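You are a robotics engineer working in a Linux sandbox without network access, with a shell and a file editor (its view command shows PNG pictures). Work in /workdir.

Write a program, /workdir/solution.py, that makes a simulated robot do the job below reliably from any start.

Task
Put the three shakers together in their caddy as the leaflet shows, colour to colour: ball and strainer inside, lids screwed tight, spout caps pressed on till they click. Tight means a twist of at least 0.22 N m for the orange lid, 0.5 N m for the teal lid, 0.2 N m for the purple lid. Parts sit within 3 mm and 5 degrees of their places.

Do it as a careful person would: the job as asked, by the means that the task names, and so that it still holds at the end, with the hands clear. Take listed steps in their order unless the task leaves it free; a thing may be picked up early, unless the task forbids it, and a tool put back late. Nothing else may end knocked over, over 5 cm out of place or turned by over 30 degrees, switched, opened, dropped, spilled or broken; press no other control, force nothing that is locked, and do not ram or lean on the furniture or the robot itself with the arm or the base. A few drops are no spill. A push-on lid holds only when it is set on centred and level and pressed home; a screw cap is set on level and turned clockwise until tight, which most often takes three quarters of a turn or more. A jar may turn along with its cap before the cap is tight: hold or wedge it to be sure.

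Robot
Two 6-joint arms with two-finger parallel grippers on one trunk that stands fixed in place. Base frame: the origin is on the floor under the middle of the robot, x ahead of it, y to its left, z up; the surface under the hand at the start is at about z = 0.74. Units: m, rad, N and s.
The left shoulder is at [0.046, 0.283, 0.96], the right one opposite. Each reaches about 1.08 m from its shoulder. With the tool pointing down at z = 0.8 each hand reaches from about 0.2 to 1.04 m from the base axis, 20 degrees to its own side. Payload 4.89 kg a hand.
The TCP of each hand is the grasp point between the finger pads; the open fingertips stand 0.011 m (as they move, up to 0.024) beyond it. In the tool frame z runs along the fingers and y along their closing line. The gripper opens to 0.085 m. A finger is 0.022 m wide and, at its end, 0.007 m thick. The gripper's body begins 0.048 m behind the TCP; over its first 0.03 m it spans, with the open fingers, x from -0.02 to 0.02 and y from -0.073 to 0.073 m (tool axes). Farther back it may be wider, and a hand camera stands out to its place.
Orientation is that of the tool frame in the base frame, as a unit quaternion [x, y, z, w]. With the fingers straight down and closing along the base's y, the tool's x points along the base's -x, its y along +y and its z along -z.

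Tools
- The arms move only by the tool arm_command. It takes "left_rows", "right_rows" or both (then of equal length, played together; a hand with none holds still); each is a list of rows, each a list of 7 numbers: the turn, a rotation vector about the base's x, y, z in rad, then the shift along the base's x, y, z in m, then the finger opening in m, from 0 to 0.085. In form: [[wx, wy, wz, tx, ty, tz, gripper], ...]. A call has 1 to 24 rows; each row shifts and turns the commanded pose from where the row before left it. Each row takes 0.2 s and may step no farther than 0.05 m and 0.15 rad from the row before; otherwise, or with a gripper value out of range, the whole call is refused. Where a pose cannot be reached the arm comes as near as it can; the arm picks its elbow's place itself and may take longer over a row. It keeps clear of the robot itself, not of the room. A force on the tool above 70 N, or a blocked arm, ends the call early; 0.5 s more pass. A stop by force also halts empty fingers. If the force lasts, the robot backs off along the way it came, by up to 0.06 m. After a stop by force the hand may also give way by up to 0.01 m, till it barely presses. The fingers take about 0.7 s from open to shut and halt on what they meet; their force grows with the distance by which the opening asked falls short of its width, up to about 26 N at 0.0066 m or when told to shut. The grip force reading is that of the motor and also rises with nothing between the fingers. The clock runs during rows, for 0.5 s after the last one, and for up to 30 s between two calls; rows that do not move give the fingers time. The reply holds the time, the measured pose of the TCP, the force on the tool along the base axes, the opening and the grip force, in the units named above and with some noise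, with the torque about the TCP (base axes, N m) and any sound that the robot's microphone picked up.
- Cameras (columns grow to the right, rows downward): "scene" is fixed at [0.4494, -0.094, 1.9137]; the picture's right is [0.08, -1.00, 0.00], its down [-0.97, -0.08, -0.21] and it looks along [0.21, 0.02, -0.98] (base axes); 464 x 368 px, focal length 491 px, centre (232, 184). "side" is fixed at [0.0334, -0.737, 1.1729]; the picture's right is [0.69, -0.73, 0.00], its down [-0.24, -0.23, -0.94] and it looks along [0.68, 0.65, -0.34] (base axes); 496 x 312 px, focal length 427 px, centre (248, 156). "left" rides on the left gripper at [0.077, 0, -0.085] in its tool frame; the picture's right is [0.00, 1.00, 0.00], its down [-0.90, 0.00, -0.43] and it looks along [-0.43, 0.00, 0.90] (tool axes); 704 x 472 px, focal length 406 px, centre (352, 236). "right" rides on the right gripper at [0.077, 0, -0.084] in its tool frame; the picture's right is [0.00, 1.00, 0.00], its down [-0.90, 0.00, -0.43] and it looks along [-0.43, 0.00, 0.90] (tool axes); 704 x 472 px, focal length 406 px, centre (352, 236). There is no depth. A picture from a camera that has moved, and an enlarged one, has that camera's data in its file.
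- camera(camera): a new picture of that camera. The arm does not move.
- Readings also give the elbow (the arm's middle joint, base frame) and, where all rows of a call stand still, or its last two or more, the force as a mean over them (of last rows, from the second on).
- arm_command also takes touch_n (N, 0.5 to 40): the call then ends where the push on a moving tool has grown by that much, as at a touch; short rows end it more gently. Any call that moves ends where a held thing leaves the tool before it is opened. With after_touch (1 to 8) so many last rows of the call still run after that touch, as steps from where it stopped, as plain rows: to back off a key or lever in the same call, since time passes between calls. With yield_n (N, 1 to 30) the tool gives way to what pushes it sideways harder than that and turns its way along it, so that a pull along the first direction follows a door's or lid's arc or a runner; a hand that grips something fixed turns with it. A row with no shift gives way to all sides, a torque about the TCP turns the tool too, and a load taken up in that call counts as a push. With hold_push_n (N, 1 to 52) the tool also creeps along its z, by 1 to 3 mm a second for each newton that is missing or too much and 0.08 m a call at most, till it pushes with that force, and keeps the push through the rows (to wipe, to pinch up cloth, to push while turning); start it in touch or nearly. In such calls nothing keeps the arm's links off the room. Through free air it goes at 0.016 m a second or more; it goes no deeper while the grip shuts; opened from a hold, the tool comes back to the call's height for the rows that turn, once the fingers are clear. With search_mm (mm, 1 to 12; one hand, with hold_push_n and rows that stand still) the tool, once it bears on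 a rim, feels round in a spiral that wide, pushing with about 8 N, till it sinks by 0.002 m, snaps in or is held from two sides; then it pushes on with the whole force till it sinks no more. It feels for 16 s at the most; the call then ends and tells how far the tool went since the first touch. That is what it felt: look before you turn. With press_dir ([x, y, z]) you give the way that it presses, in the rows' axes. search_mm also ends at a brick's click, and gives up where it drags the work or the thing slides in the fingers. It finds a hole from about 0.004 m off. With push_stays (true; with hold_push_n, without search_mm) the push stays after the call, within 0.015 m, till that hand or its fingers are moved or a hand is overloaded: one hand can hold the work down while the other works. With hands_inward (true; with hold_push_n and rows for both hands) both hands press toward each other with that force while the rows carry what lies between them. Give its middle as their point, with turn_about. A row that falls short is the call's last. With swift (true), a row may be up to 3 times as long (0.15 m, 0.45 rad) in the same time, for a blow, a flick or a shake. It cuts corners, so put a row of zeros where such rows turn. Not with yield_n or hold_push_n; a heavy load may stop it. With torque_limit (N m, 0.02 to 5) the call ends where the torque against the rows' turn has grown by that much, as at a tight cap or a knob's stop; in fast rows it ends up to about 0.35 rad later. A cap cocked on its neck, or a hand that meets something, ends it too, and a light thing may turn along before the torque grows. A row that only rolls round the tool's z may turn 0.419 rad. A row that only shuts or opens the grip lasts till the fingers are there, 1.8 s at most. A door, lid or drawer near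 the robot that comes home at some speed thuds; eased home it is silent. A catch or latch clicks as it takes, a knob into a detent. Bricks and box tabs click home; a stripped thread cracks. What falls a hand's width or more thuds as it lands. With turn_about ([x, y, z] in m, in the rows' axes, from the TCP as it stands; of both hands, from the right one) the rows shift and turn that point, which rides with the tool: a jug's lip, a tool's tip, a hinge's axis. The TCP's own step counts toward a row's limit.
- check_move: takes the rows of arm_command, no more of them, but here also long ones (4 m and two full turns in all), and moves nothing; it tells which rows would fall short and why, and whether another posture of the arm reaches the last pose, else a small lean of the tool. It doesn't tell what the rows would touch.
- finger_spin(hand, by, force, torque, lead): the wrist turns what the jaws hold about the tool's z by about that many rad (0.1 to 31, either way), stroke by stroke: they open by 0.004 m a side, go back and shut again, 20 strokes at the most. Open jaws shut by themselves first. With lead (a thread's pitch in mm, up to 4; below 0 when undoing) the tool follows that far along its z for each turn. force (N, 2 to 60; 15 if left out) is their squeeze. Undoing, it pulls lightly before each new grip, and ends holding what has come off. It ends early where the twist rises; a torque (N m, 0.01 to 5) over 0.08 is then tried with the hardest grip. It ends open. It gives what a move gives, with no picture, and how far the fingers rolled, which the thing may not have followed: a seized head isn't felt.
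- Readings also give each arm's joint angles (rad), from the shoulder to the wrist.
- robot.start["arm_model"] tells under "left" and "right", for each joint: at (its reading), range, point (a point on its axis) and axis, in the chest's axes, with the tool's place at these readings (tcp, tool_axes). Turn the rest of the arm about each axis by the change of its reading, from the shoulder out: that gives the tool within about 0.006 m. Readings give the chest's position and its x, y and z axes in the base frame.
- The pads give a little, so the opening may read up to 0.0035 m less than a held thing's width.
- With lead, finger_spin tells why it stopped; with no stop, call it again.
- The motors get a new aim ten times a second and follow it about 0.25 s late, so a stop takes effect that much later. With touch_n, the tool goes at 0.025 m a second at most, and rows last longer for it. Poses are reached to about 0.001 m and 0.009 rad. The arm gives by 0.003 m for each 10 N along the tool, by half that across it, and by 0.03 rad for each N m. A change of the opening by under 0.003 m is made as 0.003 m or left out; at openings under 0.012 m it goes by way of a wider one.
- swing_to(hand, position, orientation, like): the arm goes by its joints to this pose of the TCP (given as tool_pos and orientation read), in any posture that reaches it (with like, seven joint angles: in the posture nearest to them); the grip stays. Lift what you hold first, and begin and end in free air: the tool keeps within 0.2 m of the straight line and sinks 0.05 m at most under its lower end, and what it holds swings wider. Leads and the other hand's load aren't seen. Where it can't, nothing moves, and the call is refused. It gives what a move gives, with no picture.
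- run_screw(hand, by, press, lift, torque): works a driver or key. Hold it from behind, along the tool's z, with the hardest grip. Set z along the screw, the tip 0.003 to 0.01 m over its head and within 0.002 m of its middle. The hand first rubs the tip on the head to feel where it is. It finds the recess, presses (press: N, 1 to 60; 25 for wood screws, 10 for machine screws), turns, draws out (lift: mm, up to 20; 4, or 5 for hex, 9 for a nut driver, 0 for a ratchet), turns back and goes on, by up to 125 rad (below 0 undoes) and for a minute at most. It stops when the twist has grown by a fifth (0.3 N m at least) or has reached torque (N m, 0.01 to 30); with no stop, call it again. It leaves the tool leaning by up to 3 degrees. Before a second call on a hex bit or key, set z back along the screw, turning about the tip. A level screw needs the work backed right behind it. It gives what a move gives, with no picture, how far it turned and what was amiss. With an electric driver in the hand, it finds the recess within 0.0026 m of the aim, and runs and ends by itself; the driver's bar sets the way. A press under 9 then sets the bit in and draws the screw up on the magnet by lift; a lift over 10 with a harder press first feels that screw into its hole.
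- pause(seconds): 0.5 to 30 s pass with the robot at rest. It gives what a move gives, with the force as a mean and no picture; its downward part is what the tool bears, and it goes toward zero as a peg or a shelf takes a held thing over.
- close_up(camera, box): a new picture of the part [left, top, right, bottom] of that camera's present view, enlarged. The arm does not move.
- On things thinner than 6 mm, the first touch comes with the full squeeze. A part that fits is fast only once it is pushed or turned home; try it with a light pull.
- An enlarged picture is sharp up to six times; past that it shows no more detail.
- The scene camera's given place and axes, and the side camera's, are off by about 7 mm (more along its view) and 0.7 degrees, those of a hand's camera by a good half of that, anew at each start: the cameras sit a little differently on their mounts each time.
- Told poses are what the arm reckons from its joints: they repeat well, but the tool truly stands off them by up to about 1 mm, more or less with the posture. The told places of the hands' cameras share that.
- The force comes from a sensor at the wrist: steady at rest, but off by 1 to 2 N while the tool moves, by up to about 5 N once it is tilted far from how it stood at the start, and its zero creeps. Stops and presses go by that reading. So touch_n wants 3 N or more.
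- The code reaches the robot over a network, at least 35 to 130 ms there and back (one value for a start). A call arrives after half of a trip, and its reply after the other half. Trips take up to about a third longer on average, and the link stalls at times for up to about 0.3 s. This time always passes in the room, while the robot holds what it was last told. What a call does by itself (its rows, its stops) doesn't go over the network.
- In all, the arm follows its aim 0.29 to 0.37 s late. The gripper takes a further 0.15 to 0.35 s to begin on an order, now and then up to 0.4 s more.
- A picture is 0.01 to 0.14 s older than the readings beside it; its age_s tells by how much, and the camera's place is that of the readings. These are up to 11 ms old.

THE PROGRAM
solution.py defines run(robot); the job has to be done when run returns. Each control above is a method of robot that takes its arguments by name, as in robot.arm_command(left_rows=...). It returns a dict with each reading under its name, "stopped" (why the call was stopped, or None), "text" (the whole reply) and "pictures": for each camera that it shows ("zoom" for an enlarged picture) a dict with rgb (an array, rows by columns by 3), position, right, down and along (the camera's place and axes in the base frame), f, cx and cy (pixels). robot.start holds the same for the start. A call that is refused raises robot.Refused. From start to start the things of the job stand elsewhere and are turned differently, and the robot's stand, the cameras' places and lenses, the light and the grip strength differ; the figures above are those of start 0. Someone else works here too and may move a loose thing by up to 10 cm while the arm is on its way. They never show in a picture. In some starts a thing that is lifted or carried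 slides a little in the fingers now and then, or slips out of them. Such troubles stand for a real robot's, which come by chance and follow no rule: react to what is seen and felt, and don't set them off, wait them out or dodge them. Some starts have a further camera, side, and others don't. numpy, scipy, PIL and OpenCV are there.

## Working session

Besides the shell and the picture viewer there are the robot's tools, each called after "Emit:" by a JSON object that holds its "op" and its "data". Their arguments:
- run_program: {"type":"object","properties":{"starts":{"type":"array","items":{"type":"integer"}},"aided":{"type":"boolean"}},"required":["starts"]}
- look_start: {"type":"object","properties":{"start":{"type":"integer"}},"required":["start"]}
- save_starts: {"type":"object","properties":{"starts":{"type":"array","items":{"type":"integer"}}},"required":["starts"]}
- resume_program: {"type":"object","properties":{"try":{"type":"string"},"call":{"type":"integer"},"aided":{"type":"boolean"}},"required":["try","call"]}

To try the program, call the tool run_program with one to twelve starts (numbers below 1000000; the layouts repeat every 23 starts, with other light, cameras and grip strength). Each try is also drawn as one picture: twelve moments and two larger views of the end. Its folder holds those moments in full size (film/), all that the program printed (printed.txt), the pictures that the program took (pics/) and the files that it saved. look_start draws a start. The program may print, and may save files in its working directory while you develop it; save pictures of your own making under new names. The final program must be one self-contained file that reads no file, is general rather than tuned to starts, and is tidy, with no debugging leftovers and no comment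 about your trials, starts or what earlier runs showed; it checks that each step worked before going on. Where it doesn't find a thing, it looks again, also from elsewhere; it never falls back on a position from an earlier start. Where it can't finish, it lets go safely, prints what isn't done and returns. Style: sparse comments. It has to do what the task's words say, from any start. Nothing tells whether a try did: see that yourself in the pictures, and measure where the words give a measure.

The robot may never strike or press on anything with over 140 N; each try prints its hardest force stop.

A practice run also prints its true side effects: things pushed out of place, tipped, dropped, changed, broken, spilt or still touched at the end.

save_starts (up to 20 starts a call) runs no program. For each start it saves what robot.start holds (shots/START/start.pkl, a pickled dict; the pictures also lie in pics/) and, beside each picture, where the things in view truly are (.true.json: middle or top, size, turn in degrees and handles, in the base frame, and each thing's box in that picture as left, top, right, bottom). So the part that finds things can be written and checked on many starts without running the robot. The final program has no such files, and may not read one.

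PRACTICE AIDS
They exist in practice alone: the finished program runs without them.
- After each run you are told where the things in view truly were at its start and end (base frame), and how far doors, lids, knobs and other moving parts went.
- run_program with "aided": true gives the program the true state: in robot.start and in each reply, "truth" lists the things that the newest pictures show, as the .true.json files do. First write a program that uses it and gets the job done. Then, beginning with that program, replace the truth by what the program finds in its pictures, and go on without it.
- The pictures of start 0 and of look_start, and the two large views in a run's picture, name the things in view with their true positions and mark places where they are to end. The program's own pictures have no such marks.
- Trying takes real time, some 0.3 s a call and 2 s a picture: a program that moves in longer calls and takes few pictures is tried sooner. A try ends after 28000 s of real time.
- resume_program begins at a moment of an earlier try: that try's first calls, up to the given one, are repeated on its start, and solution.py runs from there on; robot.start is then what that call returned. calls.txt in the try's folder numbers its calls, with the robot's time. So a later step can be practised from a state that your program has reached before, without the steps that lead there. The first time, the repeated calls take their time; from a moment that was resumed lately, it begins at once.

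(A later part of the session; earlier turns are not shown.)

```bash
                arm.mount = np.zeros(6)
                self.locate_caddy(arm)
            else:
                raise Trouble(f'the {arm.name} camera cannot be checked against the caddy')
            for x in (0.2, -0.09):
                views += self.looks(arm, self.on_mat(x, 0.3 * arm.side), [(0.43, 0, 36)], OVERHEAD)
        views[0].place()
        self.mat = find_mat(views, self.mat)
        self.leaflet = find_leaflet(views, self.mat @ pose(p=0.16 * AHEAD))
        for view in views:
            self.notice(view)

    def possible(self, eye, p):
        """Whether a thing could lie at p and be seen from the eye: on the table, and not behind the leaflet."""
        x, y, z = mapped(np.linalg.inv(self.mat), p[None])[0]
        a, b = mapped(np.linalg.inv(self.leaflet @ CARD), np.array([eye, p]))
        _, across, up = a + (b - a) * a[0] / (a[0] - b[0])
        covered = min(abs(across), abs(b[1])) < LEAFLET_SIZE[0] and up < 2 * LEAFLET_SIZE[1]
        return abs(x + 0.015) < 0.41 and abs(y) < 0.61 and z > TABLE and not (b[0] > 0 and covered)

    def candidates(self, view, pixels, colour):
        if not any(self.possible(view.eye, view.ground(pixels.mean(0), z)) for z in (0.755, 0.82)):
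            return []
        found = [(overlap, thing) for overlap, thing in guesses(view, pixels, colour) if self.possible(view.eye, thing.p)]
        return [thing for overlap, thing in found[:10] if overlap > max(0.3, found[0][0] - 0.25)]

    def forget(self, thing):
        self.loose = [other for other in self.loose if other is not thing]
        self.last_seen = thing.p

    def notice(self, view):
        """Brings the loose things up to date with a view."""
        if any(view.cover(well, self.things) < 0.3 for well in self.caddy[:3]):
            find_caddy(view, self.caddy)
        covers = {thing: view.cover(thing, self.things) for thing in self.loose}
        for thing in [thing for thing in covers if covers[thing] < 0.15]:
            self.forget(thing)
        doubtful = [thing for thing in self.loose if covers[thing] < 0.55]
        known = [thing for thing in self.things if thing not in doubtful]
        for colour in KINDS:
            for pixels in view.patches(colour, known):
                candidates = self.candidates(view, pixels, colour)
                thing = candidates and identify([view], candidates, known)
                if not thing or thing.share < SURE + 0.05 * (colour == 'white') or thing.score < 4 or not self.possible(view.eye, thing.p):
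                    continue
                if all(norm(thing.p - other.p) > 0.022 and not (thing.like(other) and other in self.caddy and colour in COLOURS) for other in known):
                    self.loose = [other for other in self.loose if other not in doubtful or norm(thing.p - other.p) > 0.04] + [thing]
                    known.append(thing)

    def missing(self):
        """The parts, as kind, colour and number, that are neither in place nor known to lie anywhere."""
        wanted = [(kind, PLAIN.get(kind, colour)) for kind in PARTS for colour in COLOURS]
        have = [(thing.kind, thing.colour) for thing in self.things]
        return {(*part, n) for part in wanted for n in range(wanted.count(part) - have.count(part))}

    def search(self):
        """Looks over the table, from where a thing was last seen outward, until every part is known."""
        places = [(x, y) for x in (-0.3, -0.15, -0.02, 0.11, 0.27) for y in (-0.46, -0.24, 0, 0.24, 0.46) if x < 0.2 or y]
        near = self.caddy[1].p if self.last_seen is None else self.last_seen
        places.sort(key=lambda place: norm(self.on_mat(*place) - near))
        for (swing, pitch), (x, y) in itertools.product(((0, 20), (-70, 30)), places):
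            if self.missing() <= self.absent:
                break
            arm = self.left if y > 0 else self.right
            for view in self.looks(arm, self.on_mat(x, y), [(0.34, swing * arm.side, pitch)], OVERHEAD):
                self.notice(view)
        self.absent = self.missing()

    def study(self, arm, thing):
        """Looks at a loose thing from several sides until its pose is sure, and gives the views."""
        views, distance = [], 0.21 + thing.shape.half
        for view in self.looks(arm, thing.p, [(distance, *way) for way in ((45, 40), (-45, 40), (0, 20), (100, 40), (-100, 40), (0, 55))]):
            self.notice(view)
            if thing not in self.loose:
                raise Trouble(f'the {thing} is not where it was')
            views.append(view)
            if len(views) < 2:
                continue
            others = [other for other in self.things if other is not thing]
            rivals = [rival for pixels in view.patches(thing.colour, others) for rival in self.candidates(view, pixels, thing.colour)]
            best = identify(views, [thing.at(thing.T)] + [rival for rival in rivals if norm(rival.p - thing.p) < 0.04], others)
            thing.share = best.share * best.like(thing)
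            if thing.share > SURE:
                thing.T = best.T
                if best.lead > 5:
                    break
        if len(views) < 2 or thing.share < SURE:
            self.forget(thing)
            raise Trouble(f'what looked like a {thing} is none')
        for other in self.loose:
            if other is not thing and norm(other.p - thing.p) < 0.12:
                self.refine(views, other)
        return views

    def refine(self, views, thing):
        """Fits a resting thing anew, if the views bear it out; one that stands about level is taken as level."""
        trial, others = thing.at(thing.T), [other for other in self.things if other is not thing]
        if fit(views, [trial], (0.004, 0.004, 0.003, 0.15, 0.15, 0.15), others) < 0.5:
            return False
        if thing.kind == 'ball' or trial.tilt * trial.shape.radius < 0.0012:
            trial.T = pose(p=trial.p)
            fit(views, [trial], (0.004, 0.004, 0.003, 1e-4, 1e-4, 1e-4), others, (2.5, 2))
        thing.T = trial.T
        return True

    def examine(self, arm, view):
        """Measures how the held thing sits between the fingers, and gives it in the room's frame."""
        thing = arm.held.at(arm.at @ arm.held.T)
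        for reaches in ((7, 4, 2.5, 2), (30, 16, 8, 4, 2.5, 2)):
            trial = thing.at(thing.T)
            fit([view], [trial], (0.003, 0.0007, 0.003, 0.02, 0.1, 0.02), (), reaches, arm.at[:3, :3])
            thing = max(thing, trial, key=lambda one: one.share)
        if thing.share < 0.4:
            raise Trouble(f'the {thing} is not seen well in the hand')
        if thing.kind == 'ball':
            thing.T = frame(thing.p, -arm.at[:3, 2])
        arm.held.T = np.linalg.inv(arm.at) @ thing.T
        return thing
EOF
cat > src/e_job.py <<'EOF'


# ---------------------------------------------------------------- handling

# Ways to hold a part: its width there, the middle of that stretch along its axis, how far past that middle the
# fingertips may go, how far they pass the axis, the largest angle between tool and axis (degrees), and a cost.
GRIPS = {
    'cup': [(0.053, 0, -0.023, 0.012, 180, 0), (0.052, 0, -0.034, 0.006, 180, 0.4), (0.053, 0, 0.005, 0.01, 180, 0.6)],
    'ball': [(0.0296, 0, 0.009, 0.009, 50, 0), (0.0296, 0, 0.005, 0.005, 50, 0.4)],
    'strainer': [(0.0127, 0.005, 0.004, 0.004, 30, 0), (0.053, -0.002, 0.01, 0.007, 180, 0.6), (0.053, -0.002, 0.006, 0.004, 180, 0.9)],
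    'lid': [(0.0606, -0.007, 0.0085, 0.009, 180, 0), (0.0606, -0.007, 0.004, 0.005, 180, 0.4)],
    'cap': [(0.0255, 0, 0.0055, 0.006, 180, 0), (0.0255, 0, 0.0055, 0.002, 180, 0.2), (0.0255, 0, 0.003, 0.002, 180, 0.5)]}
STRAIGHT, LEANS = np.radians(22), np.radians([-58, 45])
TOPPLE = {'cup': 0.03, 'ball': np.pi, 'strainer': 0.85, 'lid': 0.75, 'cap': 0.3}
SLUMP = {'cup': np.pi / 2, 'ball': 0, 'strainer': 2.6, 'lid': 2.58, 'cap': np.pi / 2}
HOVER = 0.07


def upright(R, held, p):
    """The tool pose, nearest to the axes R, that has the held thing upright at p."""
    R = frame(np.zeros(3), R @ held.axis)[:3, :3].T @ R
    return pose(R, p - R @ held.p)


def about(T, p, angles):
    """T turned about the vertical through p."""
    return pose(turn(np.multiply.outer(angles, UP)), p) @ shifted(T, -p)


def crowding(gap):
    return np.where(gap > 0.001, 40 * np.clip(0.015 - gap, 0, None) + 400 * np.clip(0.005 - gap, 0, None), np.inf)


class Handler(Watcher):
    """Picks parts up however they lie, and stands them upright if need be."""

    def plan_grasp(self, arm, thing, near=None):
        """The best grasp as cost, tool pose, opening and width; with near, only among those turned about like it."""
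        room, base = self.room(arm, [thing]), frame(thing.p, thing.axis)
        leans = np.radians([0, *(k * a for a in (10, 20, 30, 40, 50, 60, 75, 90, 105, 120, 135, 150, 165) for k in (1, -1)), 180])
        lean, heading = (x.ravel() for x in np.meshgrid(leans, np.radians(np.arange(0, 360, 10)) + np.arctan2(*thing.axis[1::-1])))
        R = base[:3, :3] @ pointing(heading, lean)
        slope = angle(R[:, :, 2], -UP)
        tilt = np.maximum(lean - LEANS[1], LEANS[0] - lean).clip(0)
        again = np.where(tilt < TOPPLE[thing.kind], 3 + tilt, 6) * (abs(lean) > STRAIGHT) * (thing.kind != 'ball')
        outward = np.arctan2(*(thing.p - arm.base)[1::-1])
        effort = again + 1.2 * np.minimum(abs(lean), 1) + 0.4 * slope + 0.15 * angle(R[:, :, 1], turn(outward * UP) @ LEFT)
        allowed = (slope < 1.08) & (True if near is None else (R * near[:3, :3]).sum((1, 2)) > 2.85)
        best = np.inf, None, None, None
        for (width, middle, past, over, steepest, extra), (play, tight) in itertools.product(GRIPS[thing.kind], ((0.016, 0), (0.007, 0.4))):
            order = np.argsort(effort)
            order = order[(allowed & (abs(lean) <= np.radians(steepest) + 1e-6))[order]]
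            for i in np.array_split(order, 1 + len(order) // 40):
                if not len(i) or effort[i[0]] + extra + tight > best[0]:
                    break
                along = middle + np.where(abs(lean[i]) < 1.6, 1, -1) * (over * abs(np.cos(lean[i])) + 0.011 * abs(np.sin(lean[i])) - past)
                T = pose(R[i], thing.p + np.outer(along, thing.axis) + (over - fingertip(width)) * R[i, :, 2])
                coming = np.array([shifted(T, -back * R[i, :, 2]) for back in (0, 0.02, 0.045, HOVER)])
                going = np.array([shifted(T, up * UP) for up in (0, 0.03, 0.06)])
                gap = np.minimum(self.gaps(arm, coming, room, width + play).min(0), self.gaps(arm, going, room, width).min(0))
                cost = effort[i] + extra + tight + crowding(gap) + 3 * np.clip(0.25 - arm.inverse(T)[1], 0, None)
                if cost.min() < best[0]:
                    best = cost.min(), T[cost.argmin()], width + play, width
        return best

    def pick(self, arm, thing):
        views = self.study(arm, thing)
        self.refine(views, thing)
        _, T, opening, width = self.plan_grasp(arm, thing)
        if T is None:
            raise Trouble(f'there is no room to grasp the {thing}')
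        self.grip(arm, opening)
        self.travel(arm, shifted(T, -HOVER * T[:3, 2]))
        view = self.photo(arm)
        self.notice(view)
        if thing not in self.loose or not self.refine([*views, view], thing):
            raise Trouble(f'the {thing} has moved')
        _, T, opening, width = self.plan_grasp(arm, thing, T)
        if T is None:
            raise Trouble(f'there is no room to grasp the {thing}')
        self.grip(arm, opening)
        self.move(arm, shifted(T, -(HOVER - 0.015) * T[:3, 2]))
        if self.feel(arm, T, 6) and norm(arm.at[:3, 3] - T[:3, 3]) > 0.003:
            self.withdraw(arm)
            raise Trouble(f'the fingers met something on their way to the {thing}')
        self.grip(arm, 0)
        if not -0.012 < arm.width - width < 0.004:
            self.grip(arm, opening)
            self.withdraw(arm)
            raise Trouble(f'the fingers missed the {thing}')
        self.forget(thing)
        local = np.linalg.inv(arm.at) @ thing.T
        arm.held = thing.at(frame(local[:3, 3] * [1, 0, 1], unit(local[:3, 2] * [1, 0, 1])))
        self.move(arm, [shifted(arm.at, up * UP) for up in (0.01, 0.06)], np.array([0.04, 0.1]))
        self.examine(arm, self.photo(arm))

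    def release(self, arm, play=0.012):
        arm.held = None
        self.grip(arm, arm.width + play)
        self.withdraw(arm, 0.05)

    def set_down(self, arm):
        """Sets the held thing on a free spot: upright if the hand can lean that far, else ready to be stood up."""
        held, room = arm.held, self.room(arm)
        lean = np.arctan2(held.axis[0], -held.axis[2])
        stances = [(abs(tilt), tilt) for tilt in (lean - np.clip(lean, *(LEANS * k)) for k in (1, 0.85, 0.6)) if abs(tilt) < TOPPLE[held.kind]]
        stances += [(3, tilt) for tilt in SLUMP[held.kind] * np.array([1, -1])] + [(6, lean)]
        places = [(x, y, MAT) for x in (-0.07, 0.06) for y in (-0.36, -0.28, -0.21, 0.21, 0.28, 0.36)]
        places += [(x, y, TABLE) for x in (-0.21, -0.27) for y in np.linspace(-0.42, 0.42, 9)]
        places = mapped(self.mat, np.array(places))
        free = Room(furniture(None, None)[0], [solid for thing in self.things for solid in thing.solids()], (np.zeros((1, 3)), 0))
        space = free.clearance(places[:, None] + 0.04 * UP, np.zeros(1)) - np.hypot(held.shape.radius, held.shape.half)
        places, space, best = places[space > 0.01], space[space > 0.01], (np.inf, None, 0)
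        for effort, tilt in stances:
            if effort > best[0]:
                continue
            R = pointing(np.radians(np.arange(0, 360, 20)), np.array((lean - tilt + np.pi) % (2 * np.pi) - np.pi))
            axes = R @ held.axis
            T = pose(R, places[:, None] + np.outer(held.shape.below(axes), UP) - R @ held.p)
            leaving = np.array([T, shifted(T, -0.05 * R[:, :, 2])])
            gap = np.minimum(self.gaps(arm, leaving, room, arm.width + 0.014).min(0), self.gaps(arm, shifted(T, 0.04 * UP), room, arm.width, True))
            cost = effort + crowding(gap) + (norm(places - arm.at[:3, 3]) + 15 * np.clip(0.06 - space, 0, None))[:, None]
            cost += 3 * np.clip(0.3 - arm.inverse(T.reshape(-1, 4, 4))[1], 0, None).reshape(cost.shape)
            if effort > 2:
                cost += angle(axes * [1, 1, 0], (arm.base - places)[:, None] * [1, 1, 0])
            if cost.size and cost.min() < best[0]:
                best = cost.min(), T.reshape(-1, 4, 4)[cost.argmin()], effort
        _, T, effort = best
        if T is None:
            raise Trouble(f'there is no room to set the {held} down')
        self.travel(arm, shifted(T, 0.04 * UP))
        self.move(arm, shifted(T, 0.012 * UP))
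        self.feel(arm, shifted(T, -0.005 * UP), 3.5, 0.012)
        thing = held.at(arm.at @ held.T)
        if effort < 2:
            thing.T = pose(p=thing.p + UP * (held.shape.half - held.shape.below(thing.axis)))
        self.loose.append(thing)
        self.release(arm, 0.014)


# ---------------------------------------------------------------- the job

# Heights of each part's middle over that of its well: where it begins to enter, where it first rests, and its place.
HEIGHTS = {'cup': (0.07, 0.04, 0.04), 'ball': (0.109, 0.109, 0.004), 'strainer': (0.106, 0.098, 0.098),
           'lid': (0.12, 0.112, 0.1055), 'cap': (0.137, 0.125, 0.124)}
TIGHT = {'orange': 0.22, 'teal': 0.5, 'purple': 0.2}
STEPS = ('cup', 'ball', 'strainer', 'lid', 'twist', 'cap', 'click')


class Job(Handler):
    def seat(self, colour, kind, stage):
        """Where the part's middle belongs at this stage, centred on what carries it."""
        shaker = self.shakers[colour]
        under = shaker[{'cup': 'well', 'cap': 'lid'}.get(kind, 'cup')]
        return np.r_[under.p[:2], shaker['well'].p[2] + HEIGHTS[kind][stage]]

    def fetch(self, kind, colours):
        """Picks up the handiest loose part of the kind, and gives the arm that holds it."""
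        self.search()
        options = [(self.plan_grasp(arm, thing)[0] + 2 * max(0, arm.side * (self.mat[1, 3] - thing.p[1])) + thing.failures, arm, thing)
                   for thing in self.loose if thing.kind == kind and (kind in PLAIN or thing.colour in colours) for arm in self.arms]
        if not options:
            return None
        _, arm, thing = min(options, key=lambda option: (option[0], option[2].failures, norm(option[2].p - option[1].base)))
        thing.failures += 1
        self.pick(arm, thing)
        return arm

    def aim(self, arm, colour):
        """Carries the held part over its shaker, and measures both in one picture."""
        held, shaker = arm.held, self.shakers[colour]
        entry, rest = (self.seat(colour, held.kind, stage) for stage in (0, 1))
        headings = np.radians(np.arange(-120, 121, 15))
        T = about(upright(pointing(0., 0.), held, rest), rest, headings)
        over = shifted(T, entry - rest + 0.03 * UP - 0.035 * unit(T[:, :3, 0] * [1, 1, 0]))
        leaving = np.array([T, shifted(T, -0.05 * T[:, :3, 2])])
        gap = np.minimum(self.gaps(arm, leaving, self.room(arm, list(shaker.values())), arm.width + 0.012).min(0),
                         self.gaps(arm, over, self.room(arm), arm.width, True))
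        cost = crowding(gap) + 0.3 * abs(headings)
        if cost.min() == np.inf:
            raise Trouble(f'there is no room to put the {held} in')
        self.travel(arm, over[cost.argmin()])
        view = self.photo(arm)
        thing = self.examine(arm, view)
        if not self.follow_caddy(view, [thing]):
            self.locate_caddy(arm)
            return False
        under = shaker[{'cup': 'well', 'cap': 'lid'}.get(held.kind, 'cup')]
        trial = under.at(under.T)
        fit([view], [trial], (0.0015, 0.0015, 1e-4, 1e-4, 1e-4, 1e-4), [thing, *(x for x in self.things if x is not under)], (4, 2.5, 2))
        if trial.share > 0.4:
            under.T = pose(under.T[:3, :3], [*trial.p[:2], under.p[2]])
        return True

    def lower(self, arm, colour):
        """Lowers the held part into its place, and tells whether it got there."""
        held = arm.held
        entry, rest = (self.seat(colour, held.kind, stage) for stage in (0, 1))
        self.move(arm, [upright(arm.at[:3, :3], held, entry + up * UP) for up in (0.025, 0.008)], 0.06)
        self.examine(arm, self.photo(arm))
        self.move(arm, upright(arm.at[:3, :3], held, entry + 0.004 * UP), 0.03)
        if held.kind == 'ball':
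            tips = arm.at[2, 3] - fingertip(arm.width)
            self.move(arm, shifted(arm.at, UP * (self.shakers[colour]['cup'].p[2] + SHAPES['cup'].half + 0.004 - tips)), 0.03)
            return True
        self.feel(arm, shifted(arm.at, UP * (rest[2] - entry[2] - 0.008)), 4, 0.015)
        if (arm.at @ held.T)[2, 3] < rest[2] + 0.003:
            return True
        self.move(arm, upright(arm.at[:3, :3], held, entry + 0.025 * UP), 0.05)
        return False

    def press(self, arm, force):
        """Presses straight down in small steps, eases off again, and tells whether there was a click."""
        before, clicked = arm.force[2], False
        for _ in range(14):
            reply = self.command(arm, [[0, 0, 0, 0, 0, -0.0015]])
            clicked = 'snap' in reply['text'] or 'click' in reply['text']
            if clicked or reply['stopped'] or arm.force[2] - before > force:
                break
        self.command(arm, [[0, 0, 0, 0, 0, 0.00045 * np.clip(arm.force[2] - before, 0, 40)]])
        return clicked

    def confirm(self, arm, colour, part):
        """Looks whether the part sits in its place. One that is found elsewhere counts as loose again."""
        shaker, kind = self.shakers[colour], part.kind
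        shaker.pop(kind, None)
        low, high = (self.seat(colour, kind, stage) for stage in (2, 1))
        part.T, others = pose(p=low if kind == 'ball' else (low + high) / 2), self.things
        if kind == 'ball':
            for view in self.looks(arm, low, [(0.27, 0, 3)]):
                floor = low + 0.013 * np.array(directions(90, 12) + directions(30, 6))
                if view.read(view.mask('yellow'), view.pixels(floor)).mean() > 0.15:
                    shaker[kind] = part
            self.last_seen = low
            return kind in shaker
        views = []
        for view in self.looks(arm, part.p, ((0.21, 0, 40), (0.21, 50, 40), (0.21, -50, 40))):
            views.append(view)
            trials = [part.at(frame(part.p + up * UP, axis)) for up in (0, 0.008) for axis in (UP, *directions(14, 4))]
            best = identify(views, trials[:1 if len(views) == 1 else None], others)
            if best.share > 0.5 and best.tilt < 0.08 and norm((best.p - low)[:2]) < 0.003 and low[2] - 0.0025 < best.p[2] < high[2] + 0.0025:
                part.T = pose(p=[*best.p[:2], np.clip(best.p[2], low[2], high[2])])
                shaker[kind] = part
                return True
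        if views and best.share > 0.5:
            self.loose.append(best)
        self.last_seen = low
        return False

    def add(self, kind, colours):
        """Puts one part of the kind into one of these shakers, or brings it nearer to that. False if none is to be found."""
        arm = self.fetch(kind, colours)
        if arm is None:
            return False
        held = arm.held
        if angle(held.axis, -UP) > STRAIGHT + 0.1 or kind == 'strainer' and arm.width > 0.02:
            self.set_down(arm)
            return True
        colour = max(colours, key=lambda one: (one == held.colour, norm(self.shakers[one]['well'].p - arm.at[:3, 3])))
        if not any(self.aim(arm, colour) and self.lower(arm, colour) for _ in range(4)):
            raise Trouble(f'the {held} does not go in')
        clicked = kind == 'cap' and self.press(arm, 24)
        self.release(arm, 0.009 if kind == 'ball' else 0.012)
        if not self.confirm(arm, colour, held):
            raise Trouble(f'the {held} does not sit in its place')
        self.loose = [thing for thing in self.loose if not thing.like(held) or kind in PLAIN and any(kind not in x for x in self.shakers.values())]
        if clicked:
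            self.shakers[colour]['click'] = True
        return True

    def centre(self, arm, colour, view):
        """Measures the lid between the open fingers and sets the hand on its axis."""
        lid = self.shakers[colour]['lid']
        trial = lid.at(lid.T)
        if fit([view], [trial], (0.002, 0.002, 0.004, 0.02, 0.02, 0.02), [x for x in self.caddy if x is not lid]) < 0.45:
            raise Trouble(f'the {lid} is not where it should be')
        lid.T = pose(p=trial.p)
        return pose(pointing(np.arctan2(-arm.at[0, 1], arm.at[1, 1]), 0.), lid.p + 0.004 * UP)

    def roll(self, arm, by, **options):
        count = 1 + int(abs(by) / 0.4)
        return self.command(arm, np.tile([0, 0, by / count, 0, 0, 0], (count, 1)), **options)

    def run_down(self, arm, colour):
        """Turns the lid clockwise in long strokes until it is down, or the cup turns along. Ends open round the lid."""
        lid, limit = self.shakers[colour]['lid'], arm.limits[5, 1] - 0.1
        self.grip(arm, 0.071)
        self.travel(arm, pose(pointing(0., 0.), lid.p + 0.06 * UP))
        if self.feel(arm, self.centre(arm, colour, self.photo(arm)), 6):
            raise Trouble(f'the fingers met something on their way to the {lid}')
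        for _ in range(4):
            if lid.p[2] < self.seat(colour, 'lid', 2)[2] + 0.0008:
                break
            self.roll(arm, arm.inverse(arm.at[None])[0][0, 5] * -arm.side + limit)
            self.move(arm, self.centre(arm, colour, self.photo(arm)))
            self.grip(arm, 0)
            stopped = self.roll(arm, -2 * limit, hold_push_n=5, torque_limit=0.3)['stopped']
            self.grip(arm, 0.071)
            self.centre(arm, colour, self.photo(arm))
            if stopped:
                break
        self.roll(arm, arm.inverse(np.array([arm.at, pose(pointing(0., 0.), arm.at[:3, 3])]))[0][:, 5] @ [-arm.side, arm.side])

    def hold_cup(self, arm, colour):
        """Takes hold of the cup from the front, under the other hand."""
        shaker = self.shakers[colour]
        heading, lean = (x.ravel() for x in np.meshgrid(np.radians(np.arange(-30, 31, 5)), np.radians([48, 52, 56])))
        R = pointing(heading + np.arctan2(*shaker['well'].T[1::-1, 0]), lean)
        T = pose(R, shaker['cup'].p + 0.005 * UP - 0.008 * R[:, :, 2])
        coming = np.array([shifted(T, -back * R[:, :, 2]) for back in (0, 0.03, 0.06, 0.09)])
        cost = crowding(self.gaps(arm, coming, self.room(arm, list(shaker.values())), 0.067).min(0)) + abs(heading) - 2 * lean
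        if cost.min() == np.inf:
            raise Trouble(f'there is no room to hold the {colour} cup')
        self.grip(arm, 0.067)
        self.travel(arm, coming[3, cost.argmin()])
        before = shaker['cup'].p
        if not self.follow_caddy(self.photo(arm)) or self.feel(arm, shifted(T[cost.argmin()], shaker['cup'].p - before), 6):
            raise Trouble(f'the way to the {colour} cup is not free')
        self.grip(arm, 0)

    def twist(self, arm, colour):
        """Turns the lid in small steps against the held cup, and gives the highest twist."""
        wanted, most = TIGHT[colour] + 0.38, 0
        for _ in range(12):
            self.roll(arm, 0.45 - np.arctan2(-arm.at[0, 1], arm.at[1, 1]))
            self.move(arm, self.centre(arm, colour, self.photo(arm)))
            idle = arm.moment[2]
            self.grip(arm, 0)
            twist = most
            while most < wanted and np.arctan2(-arm.at[0, 1], arm.at[1, 1]) > -0.45:
                self.check(arm, self.roll(arm, -0.07 if twist < 0.15 else -np.clip((wanted - twist) / 14, 0.015, 0.04))['stopped'])
                twist = arm.moment[2] - idle
                most = max(most, twist)
            self.roll(arm, 0.03 * most)
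            self.grip(arm, 0.071)
            if most > TIGHT[colour] + 0.2:
                break
        return most

    def tighten(self, colour):
        top, side, lid = self.right, self.left, self.shakers[colour]['lid']
        if lid.p[2] > self.seat(colour, 'lid', 2)[2] + 0.002:
            self.run_down(top, colour)
            self.withdraw(top)
        try:
            self.hold_cup(side, colour)
            self.grip(top, 0.071)
            self.travel(top, pose(pointing(0., 0.), lid.p + 0.06 * UP), alone=False)
            try:
                if self.feel(top, self.centre(top, colour, self.photo(top)), 6):
                    raise Trouble(f'the fingers met something on their way to the {lid}')
                twist = self.twist(top, colour)
                self.centre(top, colour, self.photo(top))
            finally:
                self.grip(top, 0.071)
                self.withdraw(top)
                self.park(top)
        finally:
            self.grip(side, 0.067)
            self.withdraw(side, 0.09)
        if twist < TIGHT[colour] + 0.1 or lid.p[2] > self.seat(colour, 'lid', 2)[2] + 0.0025:
            raise Trouble(f'the {lid} is not down and tight')
        self.shakers[colour]['twist'] = twist

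    def click(self, colour):
        """Presses a cap home with the shut fingertips."""
        arm, cap = self.right, self.shakers[colour]['cap']
        top = pose(pointing(0., 0.), cap.p + UP * (cap.shape.half + fingertip(0)))
        self.grip(arm, 0)
        self.travel(arm, shifted(top, 0.02 * UP))
        clicked = self.feel(arm, shifted(top, -0.004 * UP), 4, 0.015) and self.press(arm, 32)
        self.withdraw(arm, 0.04)
        if not (self.confirm(arm, colour, cap) and clicked):
            raise Trouble(f'the {cap} has not clicked')
        self.shakers[colour]['click'] = True

    def recover(self):
        """Sets down what a hand still holds."""
        for arm in self.arms:
            if arm.held:
                self.command(arm, np.zeros((2, 6)))
                if arm.width > 0.006:
                    self.set_down(arm)
                else:
                    self.last_seen, arm.held = arm.at[:3, 3], None

    def attempt(self, action, *arguments):
        try:
            return action(*arguments)
        except (Trouble, self.robot.Refused, np.linalg.LinAlgError) as trouble:
            print(trouble)
            if action != self.recover:
                self.attempt(self.recover)

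    def work(self):
        for k, step in enumerate(STEPS):
            self.absent = set()
            for n in range(18 if step in PARTS else 6):
                colours = [colour for colour, shaker in self.shakers.items() if step not in shaker and all(x in shaker for x in STEPS[:k])]
                if not colours:
                    break
                if step not in PARTS:
                    self.attempt(self.tighten if step == 'twist' else self.click, colours[n % len(colours)])
                elif self.attempt(self.add, step, colours) is False:
                    break

    def finish(self):
        for arm in self.arms:
            self.attempt(self.park, arm)
        for colour in COLOURS:
            undone = [step for step in STEPS if step not in self.shakers.get(colour, ())]
            print(f'{colour} shaker:', 'not done: ' + ', '.join(undone) if undone else f'done, lid tight at {self.shakers[colour]["twist"]:.2f} N m')


def run(robot):
    job = Job(robot)
    job.attempt(job.survey)
    job.work()
    job.finish()
EOF
sed -i 's/self.score = self.share = self.lead = 0\./self.score = self.share = self.lead = self.failures = 0/' src/b_vision.py
grep -h -o "stop=stopped.*" runs/00[3-9]*/printed.txt | cut -c1-150 | sed 's/row [0-9]*/row N/' | sort | uniq -c | sort -rn | head; grep -h "touch\|stopped" runs/00[3-5]*/printed.txt | cut -c1-600 | head -3
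```

```text
      2 stop=stopped in row N (right hand): the force on the tool changed by as much as was asked; the  []
      2 stop=stopped in row N (left hand): the force on the tool changed by as much as was asked; the c []
      1 stop=stopped in row N (right hand): the force on the tool changed by as much as was asked; the commanded pose now lies on the row's line, as far along
      1 stop=stopped in row N (left hand): the force on the tool changed by as much as was asked; the commanded pose now lies on the row's line, as far along 
{'stopped': None, '2.32 times; it has an f, cx and cy of its own': '', 'truth': [{'name': 'shaker caddy', 'centre': [0.745, -0.02, 0.766], 'size': [0.28, 0.084, 0.036], 'yaw': -90.0, 'tilt': 0, 'foot_top_z': [0.748, 0.784]}, {'name': 'orange shaker cup', 'centre': [0.482, 0.203, 0.795], 'size': [0.054, 0.054, 0.11], 'yaw': 119.0, 'tilt': 0, 'foot_top_z': [0.74, 0.85]}, {'name': 'mixing ball', 'centre': [0.835, -0.497, 0.755], 'size': [0.03, 0.03, 0.03], 'yaw': 114.0, 'tilt': 0, 'foot_top_z': [0.74, 0.77]}, {'name': 'white strainer', 'centre': [0.637, -0.037, 0.759], 'size': [0.053, 0.053, 0.02
{'stopped': None, 't': 1.9, 'left_tool_pos': [0.6504, 0.2268, 1.0722], 'left_orientation': [0.0, 1.0, 0.0, 0.0], 'left_contact_force': [-0.7, -0.4, -1.3], 'left_moment': [0.07, -0.08, -0.01], 'left_gripper_width': 0.0852, 'left_grip_force': 0.0, 'left_joint angles': [0.099, 0.283, 0.0, 1.428, 1.709, 1.571, 0.098], 'left_elbow': [0.1769, 0.401, 1.3681], 'right_tool_pos': [0.5905, -0.2209, 1.0602], 'right_orientation': [0.001, 1.0, 0.0, 0.0], 'right_contact_force': [0.0, 0.2, 0.1], 'right_moment': [-0.02, 0.01, 0.0], 'right_gripper_width': 0.0852, 'right_grip_force': 0.1, 'right_joint angles': [
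pic 0 cal right real=0.7 ['stopped', 'text', 'taken', 'truth']
```

```bash
cd /workdir; ls; wc -l src/*; cat src/a_geometry.py
```

```text
base_exp.py
dev
dump.py
mont.py
pics
runs
shots
solution.py
src
start0
tmp
  204 src/a_geometry.py
  430 src/b_vision.py
  147 src/c_motion.py
  181 src/d_watch.py
  419 src/e_job.py
 1381 total
"""Puts three shakers together in their caddy, seeing with the two hand cameras."""
import itertools

import cv2
import numpy as np
from scipy import ndimage
from scipy.spatial.distance import cdist
from scipy.spatial.transform import Rotation, Slerp

AHEAD, LEFT, UP = np.eye(3)
TABLE, MAT, MAT_SIZE = 0.74, 0.748, (0.135, 0.43)
LEAFLET_SIZE = 0.21, 0.149
OVERHEAD = 0.88
OPEN = 0.085
CAMERA_PLACE, CAMERA_TILT = np.array([0.077, 0, -0.085]), 0.4435


class Trouble(Exception):
    """A step did not go as planned."""


# ---------------------------------------------------------------- geometry

def norm(v):
    return np.linalg.norm(v, axis=-1)


def unit(v):
    return v / np.maximum(norm(v), 1e-12)[..., None]


def dot(a, b):
    return (a * b).sum(-1)


def angle(a, b):
    return np.arccos(np.clip(dot(unit(a), unit(b)), -1, 1))


def turn(w):
    w = np.asarray(w, float)
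    return Rotation.from_rotvec(w.reshape(-1, 3)).as_matrix().reshape(w.shape + (3,))


def pose(R=np.eye(3), p=np.zeros(3)):
    T = np.zeros(np.broadcast_shapes(np.shape(R)[:-2], np.shape(p)[:-1]) + (4, 4))
    T[..., :3, :3], T[..., :3, 3], T[..., 3, 3] = R, p, 1
    return T


def shifted(T, d):
    return pose(T[..., :3, :3], T[..., :3, 3] + d)


def spun(T, by):
    """T turned about its own z."""
    return T @ pose(turn(np.multiply.outer(by, UP)))


def mapped(T, points):
    return points @ np.swapaxes(T[..., :3, :3], -1, -2) + T[..., None, :3, 3]


def frame(p, axis):
    """The pose at p whose z is the axis, by the shortest turn from upright."""
    side = np.cross(UP, axis)
    return pose(turn((unit(side) if norm(side) > 1e-9 else AHEAD) * angle(UP, axis)), p)


def steps(path):
    """Rotation vectors and shifts from each pose to the next."""
    R = path[1:, :3, :3] @ np.swapaxes(path[:-1, :3, :3], 1, 2)
    return Rotation.from_matrix(R).as_rotvec(), np.diff(path[:, :3, 3], axis=0)


def resampled(path, marks, at):
    R = Slerp(marks, Rotation.from_matrix(path[:, :3, :3]))(at).as_matrix()
    return pose(R, np.column_stack([np.interp(at, marks, x) for x in path[:, :3, 3].T]))


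def line(a, b, count):
    return resampled(np.array([a, b]), [0, 1], np.linspace(0, 1, count + 1))


def pointing(heading, lean):
    """Tool axes: fingers leaning from straight down toward the heading, the camera behind them."""
    return turn(np.multiply.outer(heading, UP)) @ turn(np.multiply.outer(lean, -LEFT)) @ np.diag([-1., 1, -1])


def box(centre, half, T=np.eye(4)):
    return T @ pose(p=centre), half, 0.


class Room:
    """Boxes and cylinders (pose, half sizes, corner radius) and balls, for asking distances."""

    def __init__(self, grounds, solids, balls):
        poses, half, corner = (np.array(x) for x in zip(*grounds, *solids))
        inverse = np.linalg.inv(poses)
        self.axes = inverse[:, :3, :3].transpose(2, 1, 0).reshape(3, -1).astype(np.float32)
        self.origins = inverse[:, :3, 3].T.astype(np.float32)
        self.core = (half - np.outer(corner, [1, 1, 0])).T.astype(np.float32)
        self.corner, self.grounds, self.balls = corner.astype(np.float32), len(grounds), balls

    def clearance(self, centres, radii):
        """For each set of balls its least gap. Gaps to the ground count fourfold, as fingers work near it."""
        points = centres.reshape(-1, 3).astype(np.float32)
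        x, y, z = np.moveaxis(abs((points @ self.axes).reshape(len(points), 3, -1) + self.origins) - self.core, 1, 0)
        side = np.hypot(x.clip(0), y.clip(0)) + np.minimum(np.maximum(x, y), 0) - self.corner
        gaps = np.hypot(side.clip(0), z.clip(0)) + np.minimum(np.maximum(side, z), 0)
        gaps = gaps.reshape(len(centres), len(radii), -1) - radii[:, None].astype(np.float32)
        gaps[..., :self.grounds] *= 4
        others = (cdist(points, self.balls[0]) - self.balls[1]).min(1).reshape(len(centres), -1) - radii
        return np.minimum(gaps.min((1, 2)), others.min(1))


# ---------------------------------------------------------------- the arms

def fingertip(opening):
    """How far the fingertips stand beyond the TCP."""
    return np.sqrt(0.0572 ** 2 - (opening / 2 - 0.0046) ** 2) - 0.0325


def hand_balls(opening):
    """The hand as rows of x, y, z, radius in the tool frame."""
    y, z = opening / 2, fingertip(opening)
    finger = [(0.0075, y + 0.0035, z - 0.0035, 0.0035), (0.005, y + 0.007, z - 0.013, 0.007),
              (0.005, y + 0.007, z - 0.024, 0.007), (0.004, y + 0.012, z - 0.036, 0.012),
              (0.005, y + 0.021, z - 0.048, 0.015), (0.007, y / 2 + 0.037, z / 2 - 0.063, 0.017),
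              (0.006, 0.054, -0.078, 0.02), (0.003, 0.018, -0.069, 0.023)]
    body = [(0, 0, z, 0.046) for z in (-0.11, -0.15, -0.19)] + [(0, 0, z, 0.055) for z in (-0.23, -0.265)]
    camera = [(0.08, 0, -0.098, 0.028), (0.05, 0, -0.11, 0.022), (-0.04, 0, -0.088, 0.026), (-0.04, 0, -0.112, 0.026)]
    return np.vstack([np.multiply(finger, (a, b, 1, 1)) for a in (1, -1) for b in (1, -1)] + [body, camera])


class Arm:
    """One arm in its elbow-up posture: its state, kinematics and body."""
    UPPER, FORE, ASIDE, ALONG, TOOL = 0.425, 0.392, 0.134, 0.1, 0.242

    def __init__(self, name, start):
        self.name, self.side = name, 1 if name == 'left' else -1
        model = start['arm_model'][name]
        self.base = np.add(start['chest position'], model['point'][0])
        self.limits = np.delete(model['range'], 2, axis=0) + [0.06, -0.06]
        self.limits[2, 0], self.limits[4] = 0.3, (0.4, np.pi - 0.4)
        self.read(start)
        self.rest = pose(pointing(0., 0.), self.base + [0.3, self.side * 0.12, 0.12])
        self.opening, self.held, self.mount = OPEN, None, np.zeros(6)

    def read(self, reply):
        self.at = pose(Rotation.from_quat(reply[self.name + '_orientation']).as_matrix(), reply[self.name + '_tool_pos'])
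        self.width = reply[self.name + '_gripper_width']
        self.force, self.moment = (np.array(reply[self.name + key]) for key in ('_contact_force', '_moment'))

    def forward(self, q):
        heading, lift, bend, pitch, swing, roll = q.T[:, :, None]
        out = np.cos(heading) * AHEAD - self.side * np.sin(heading) * LEFT
        across = self.side * np.cross(UP, out)

        def ray(a):
            return np.sin(a) * out + np.cos(a) * UP
        link, under = ray(lift + bend - pitch + np.pi / 2), ray(lift + bend - pitch + np.pi)
        z = np.sin(swing) * under - np.cos(swing) * across
        x = self.side * np.sin(roll) * np.cross(z, link) - np.cos(roll) * link
        p = self.UPPER * ray(lift) + self.FORE * ray(lift + bend) - self.ASIDE * across + self.ALONG * link + self.TOOL * z
        return pose(np.stack([x, np.cross(z, x), z], -1), self.base + p)

    def inverse(self, T):
        """Joint angles, how far they are inside their limits, and balls along the links."""
        x, z = T[:, :3, 0], T[:, :3, 2]
        centre = T[:, :3, 3] - self.TOOL * z - self.base
        radius = norm(centre[:, :2])
        heading = -self.side * np.arctan2(centre[:, 1], centre[:, 0]) - np.arcsin(np.minimum(self.ASIDE / radius, 1))
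        out = np.outer(np.cos(heading), AHEAD) - self.side * np.outer(np.sin(heading), LEFT)
        across = self.side * np.cross(UP, out)
        tip = np.arctan2(-dot(z, out), -z[:, 2])
        link = np.cos(tip)[:, None] * out - np.outer(np.sin(tip), UP)
        wrist = centre - self.ALONG * link + self.ASIDE * across
        bend = np.arccos(np.clip((dot(wrist, wrist) - self.UPPER ** 2 - self.FORE ** 2) / (2 * self.UPPER * self.FORE), -1, 1))
        lift = np.arctan2(dot(wrist, out), wrist[:, 2]) - np.arctan2(self.FORE * np.sin(bend), self.UPPER + self.FORE * np.cos(bend))
        roll = np.arctan2(self.side * dot(x, np.cross(z, link)), -dot(x, link))
        q = np.column_stack([heading, lift, bend, lift + bend - tip, angle(z, -across), roll])
        slack = np.minimum(np.minimum(q - self.limits[:, 0], self.limits[:, 1] - q).min(1), 5 * (radius - 0.2))
        elbow = self.UPPER * (np.sin(lift)[:, None] * out + np.outer(np.cos(lift), UP))
        balls = ([elbow * k - 0.138 * across for k in (0, 0.25, 0.5, 0.75, 1)] + [elbow + (wrist - elbow) * k for k in np.linspace(0, 1, 7)]
                 + [wrist + 0.025 * across, wrist - 0.06 * across, centre - 0.125 * link, centre - 0.06 * link])
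        return q, slack, self.base + np.stack(balls, 1)

    def hand(self, opening, loaded):
        return np.vstack([hand_balls(opening), self.held.balls()]) if loaded and self.held else hand_balls(opening)

    def lowest(self, T):
        hand = self.hand(self.width, True)
        return (mapped(T, hand[:, :3])[..., 2] - hand[:, 3]).min(-1)

    def body(self, T, opening, loaded=False):
        """Ball centres for each pose, their radii, and the gap to the arm's own links (below 0 out of reach)."""
        _, slack, links = self.inverse(T)
        hand = self.hand(opening, loaded)
        centres = mapped(T, hand[:, :3])
        girth = np.r_[[0.075] * 6, [0.055] * 10]
        wide = (hand[:, 2] > -0.13) & (hand[:, 3] > 0.015) | (hand[:, 2] > 0.03)
        own = (norm(centres[:, wide, None] - links[:, None, :11]) - girth[:11] - hand[wide, 3, None]).min((1, 2))
        return np.concatenate([centres, links], 1), np.r_[hand[:, 3], girth], np.where(slack > 0, own, -1)
```

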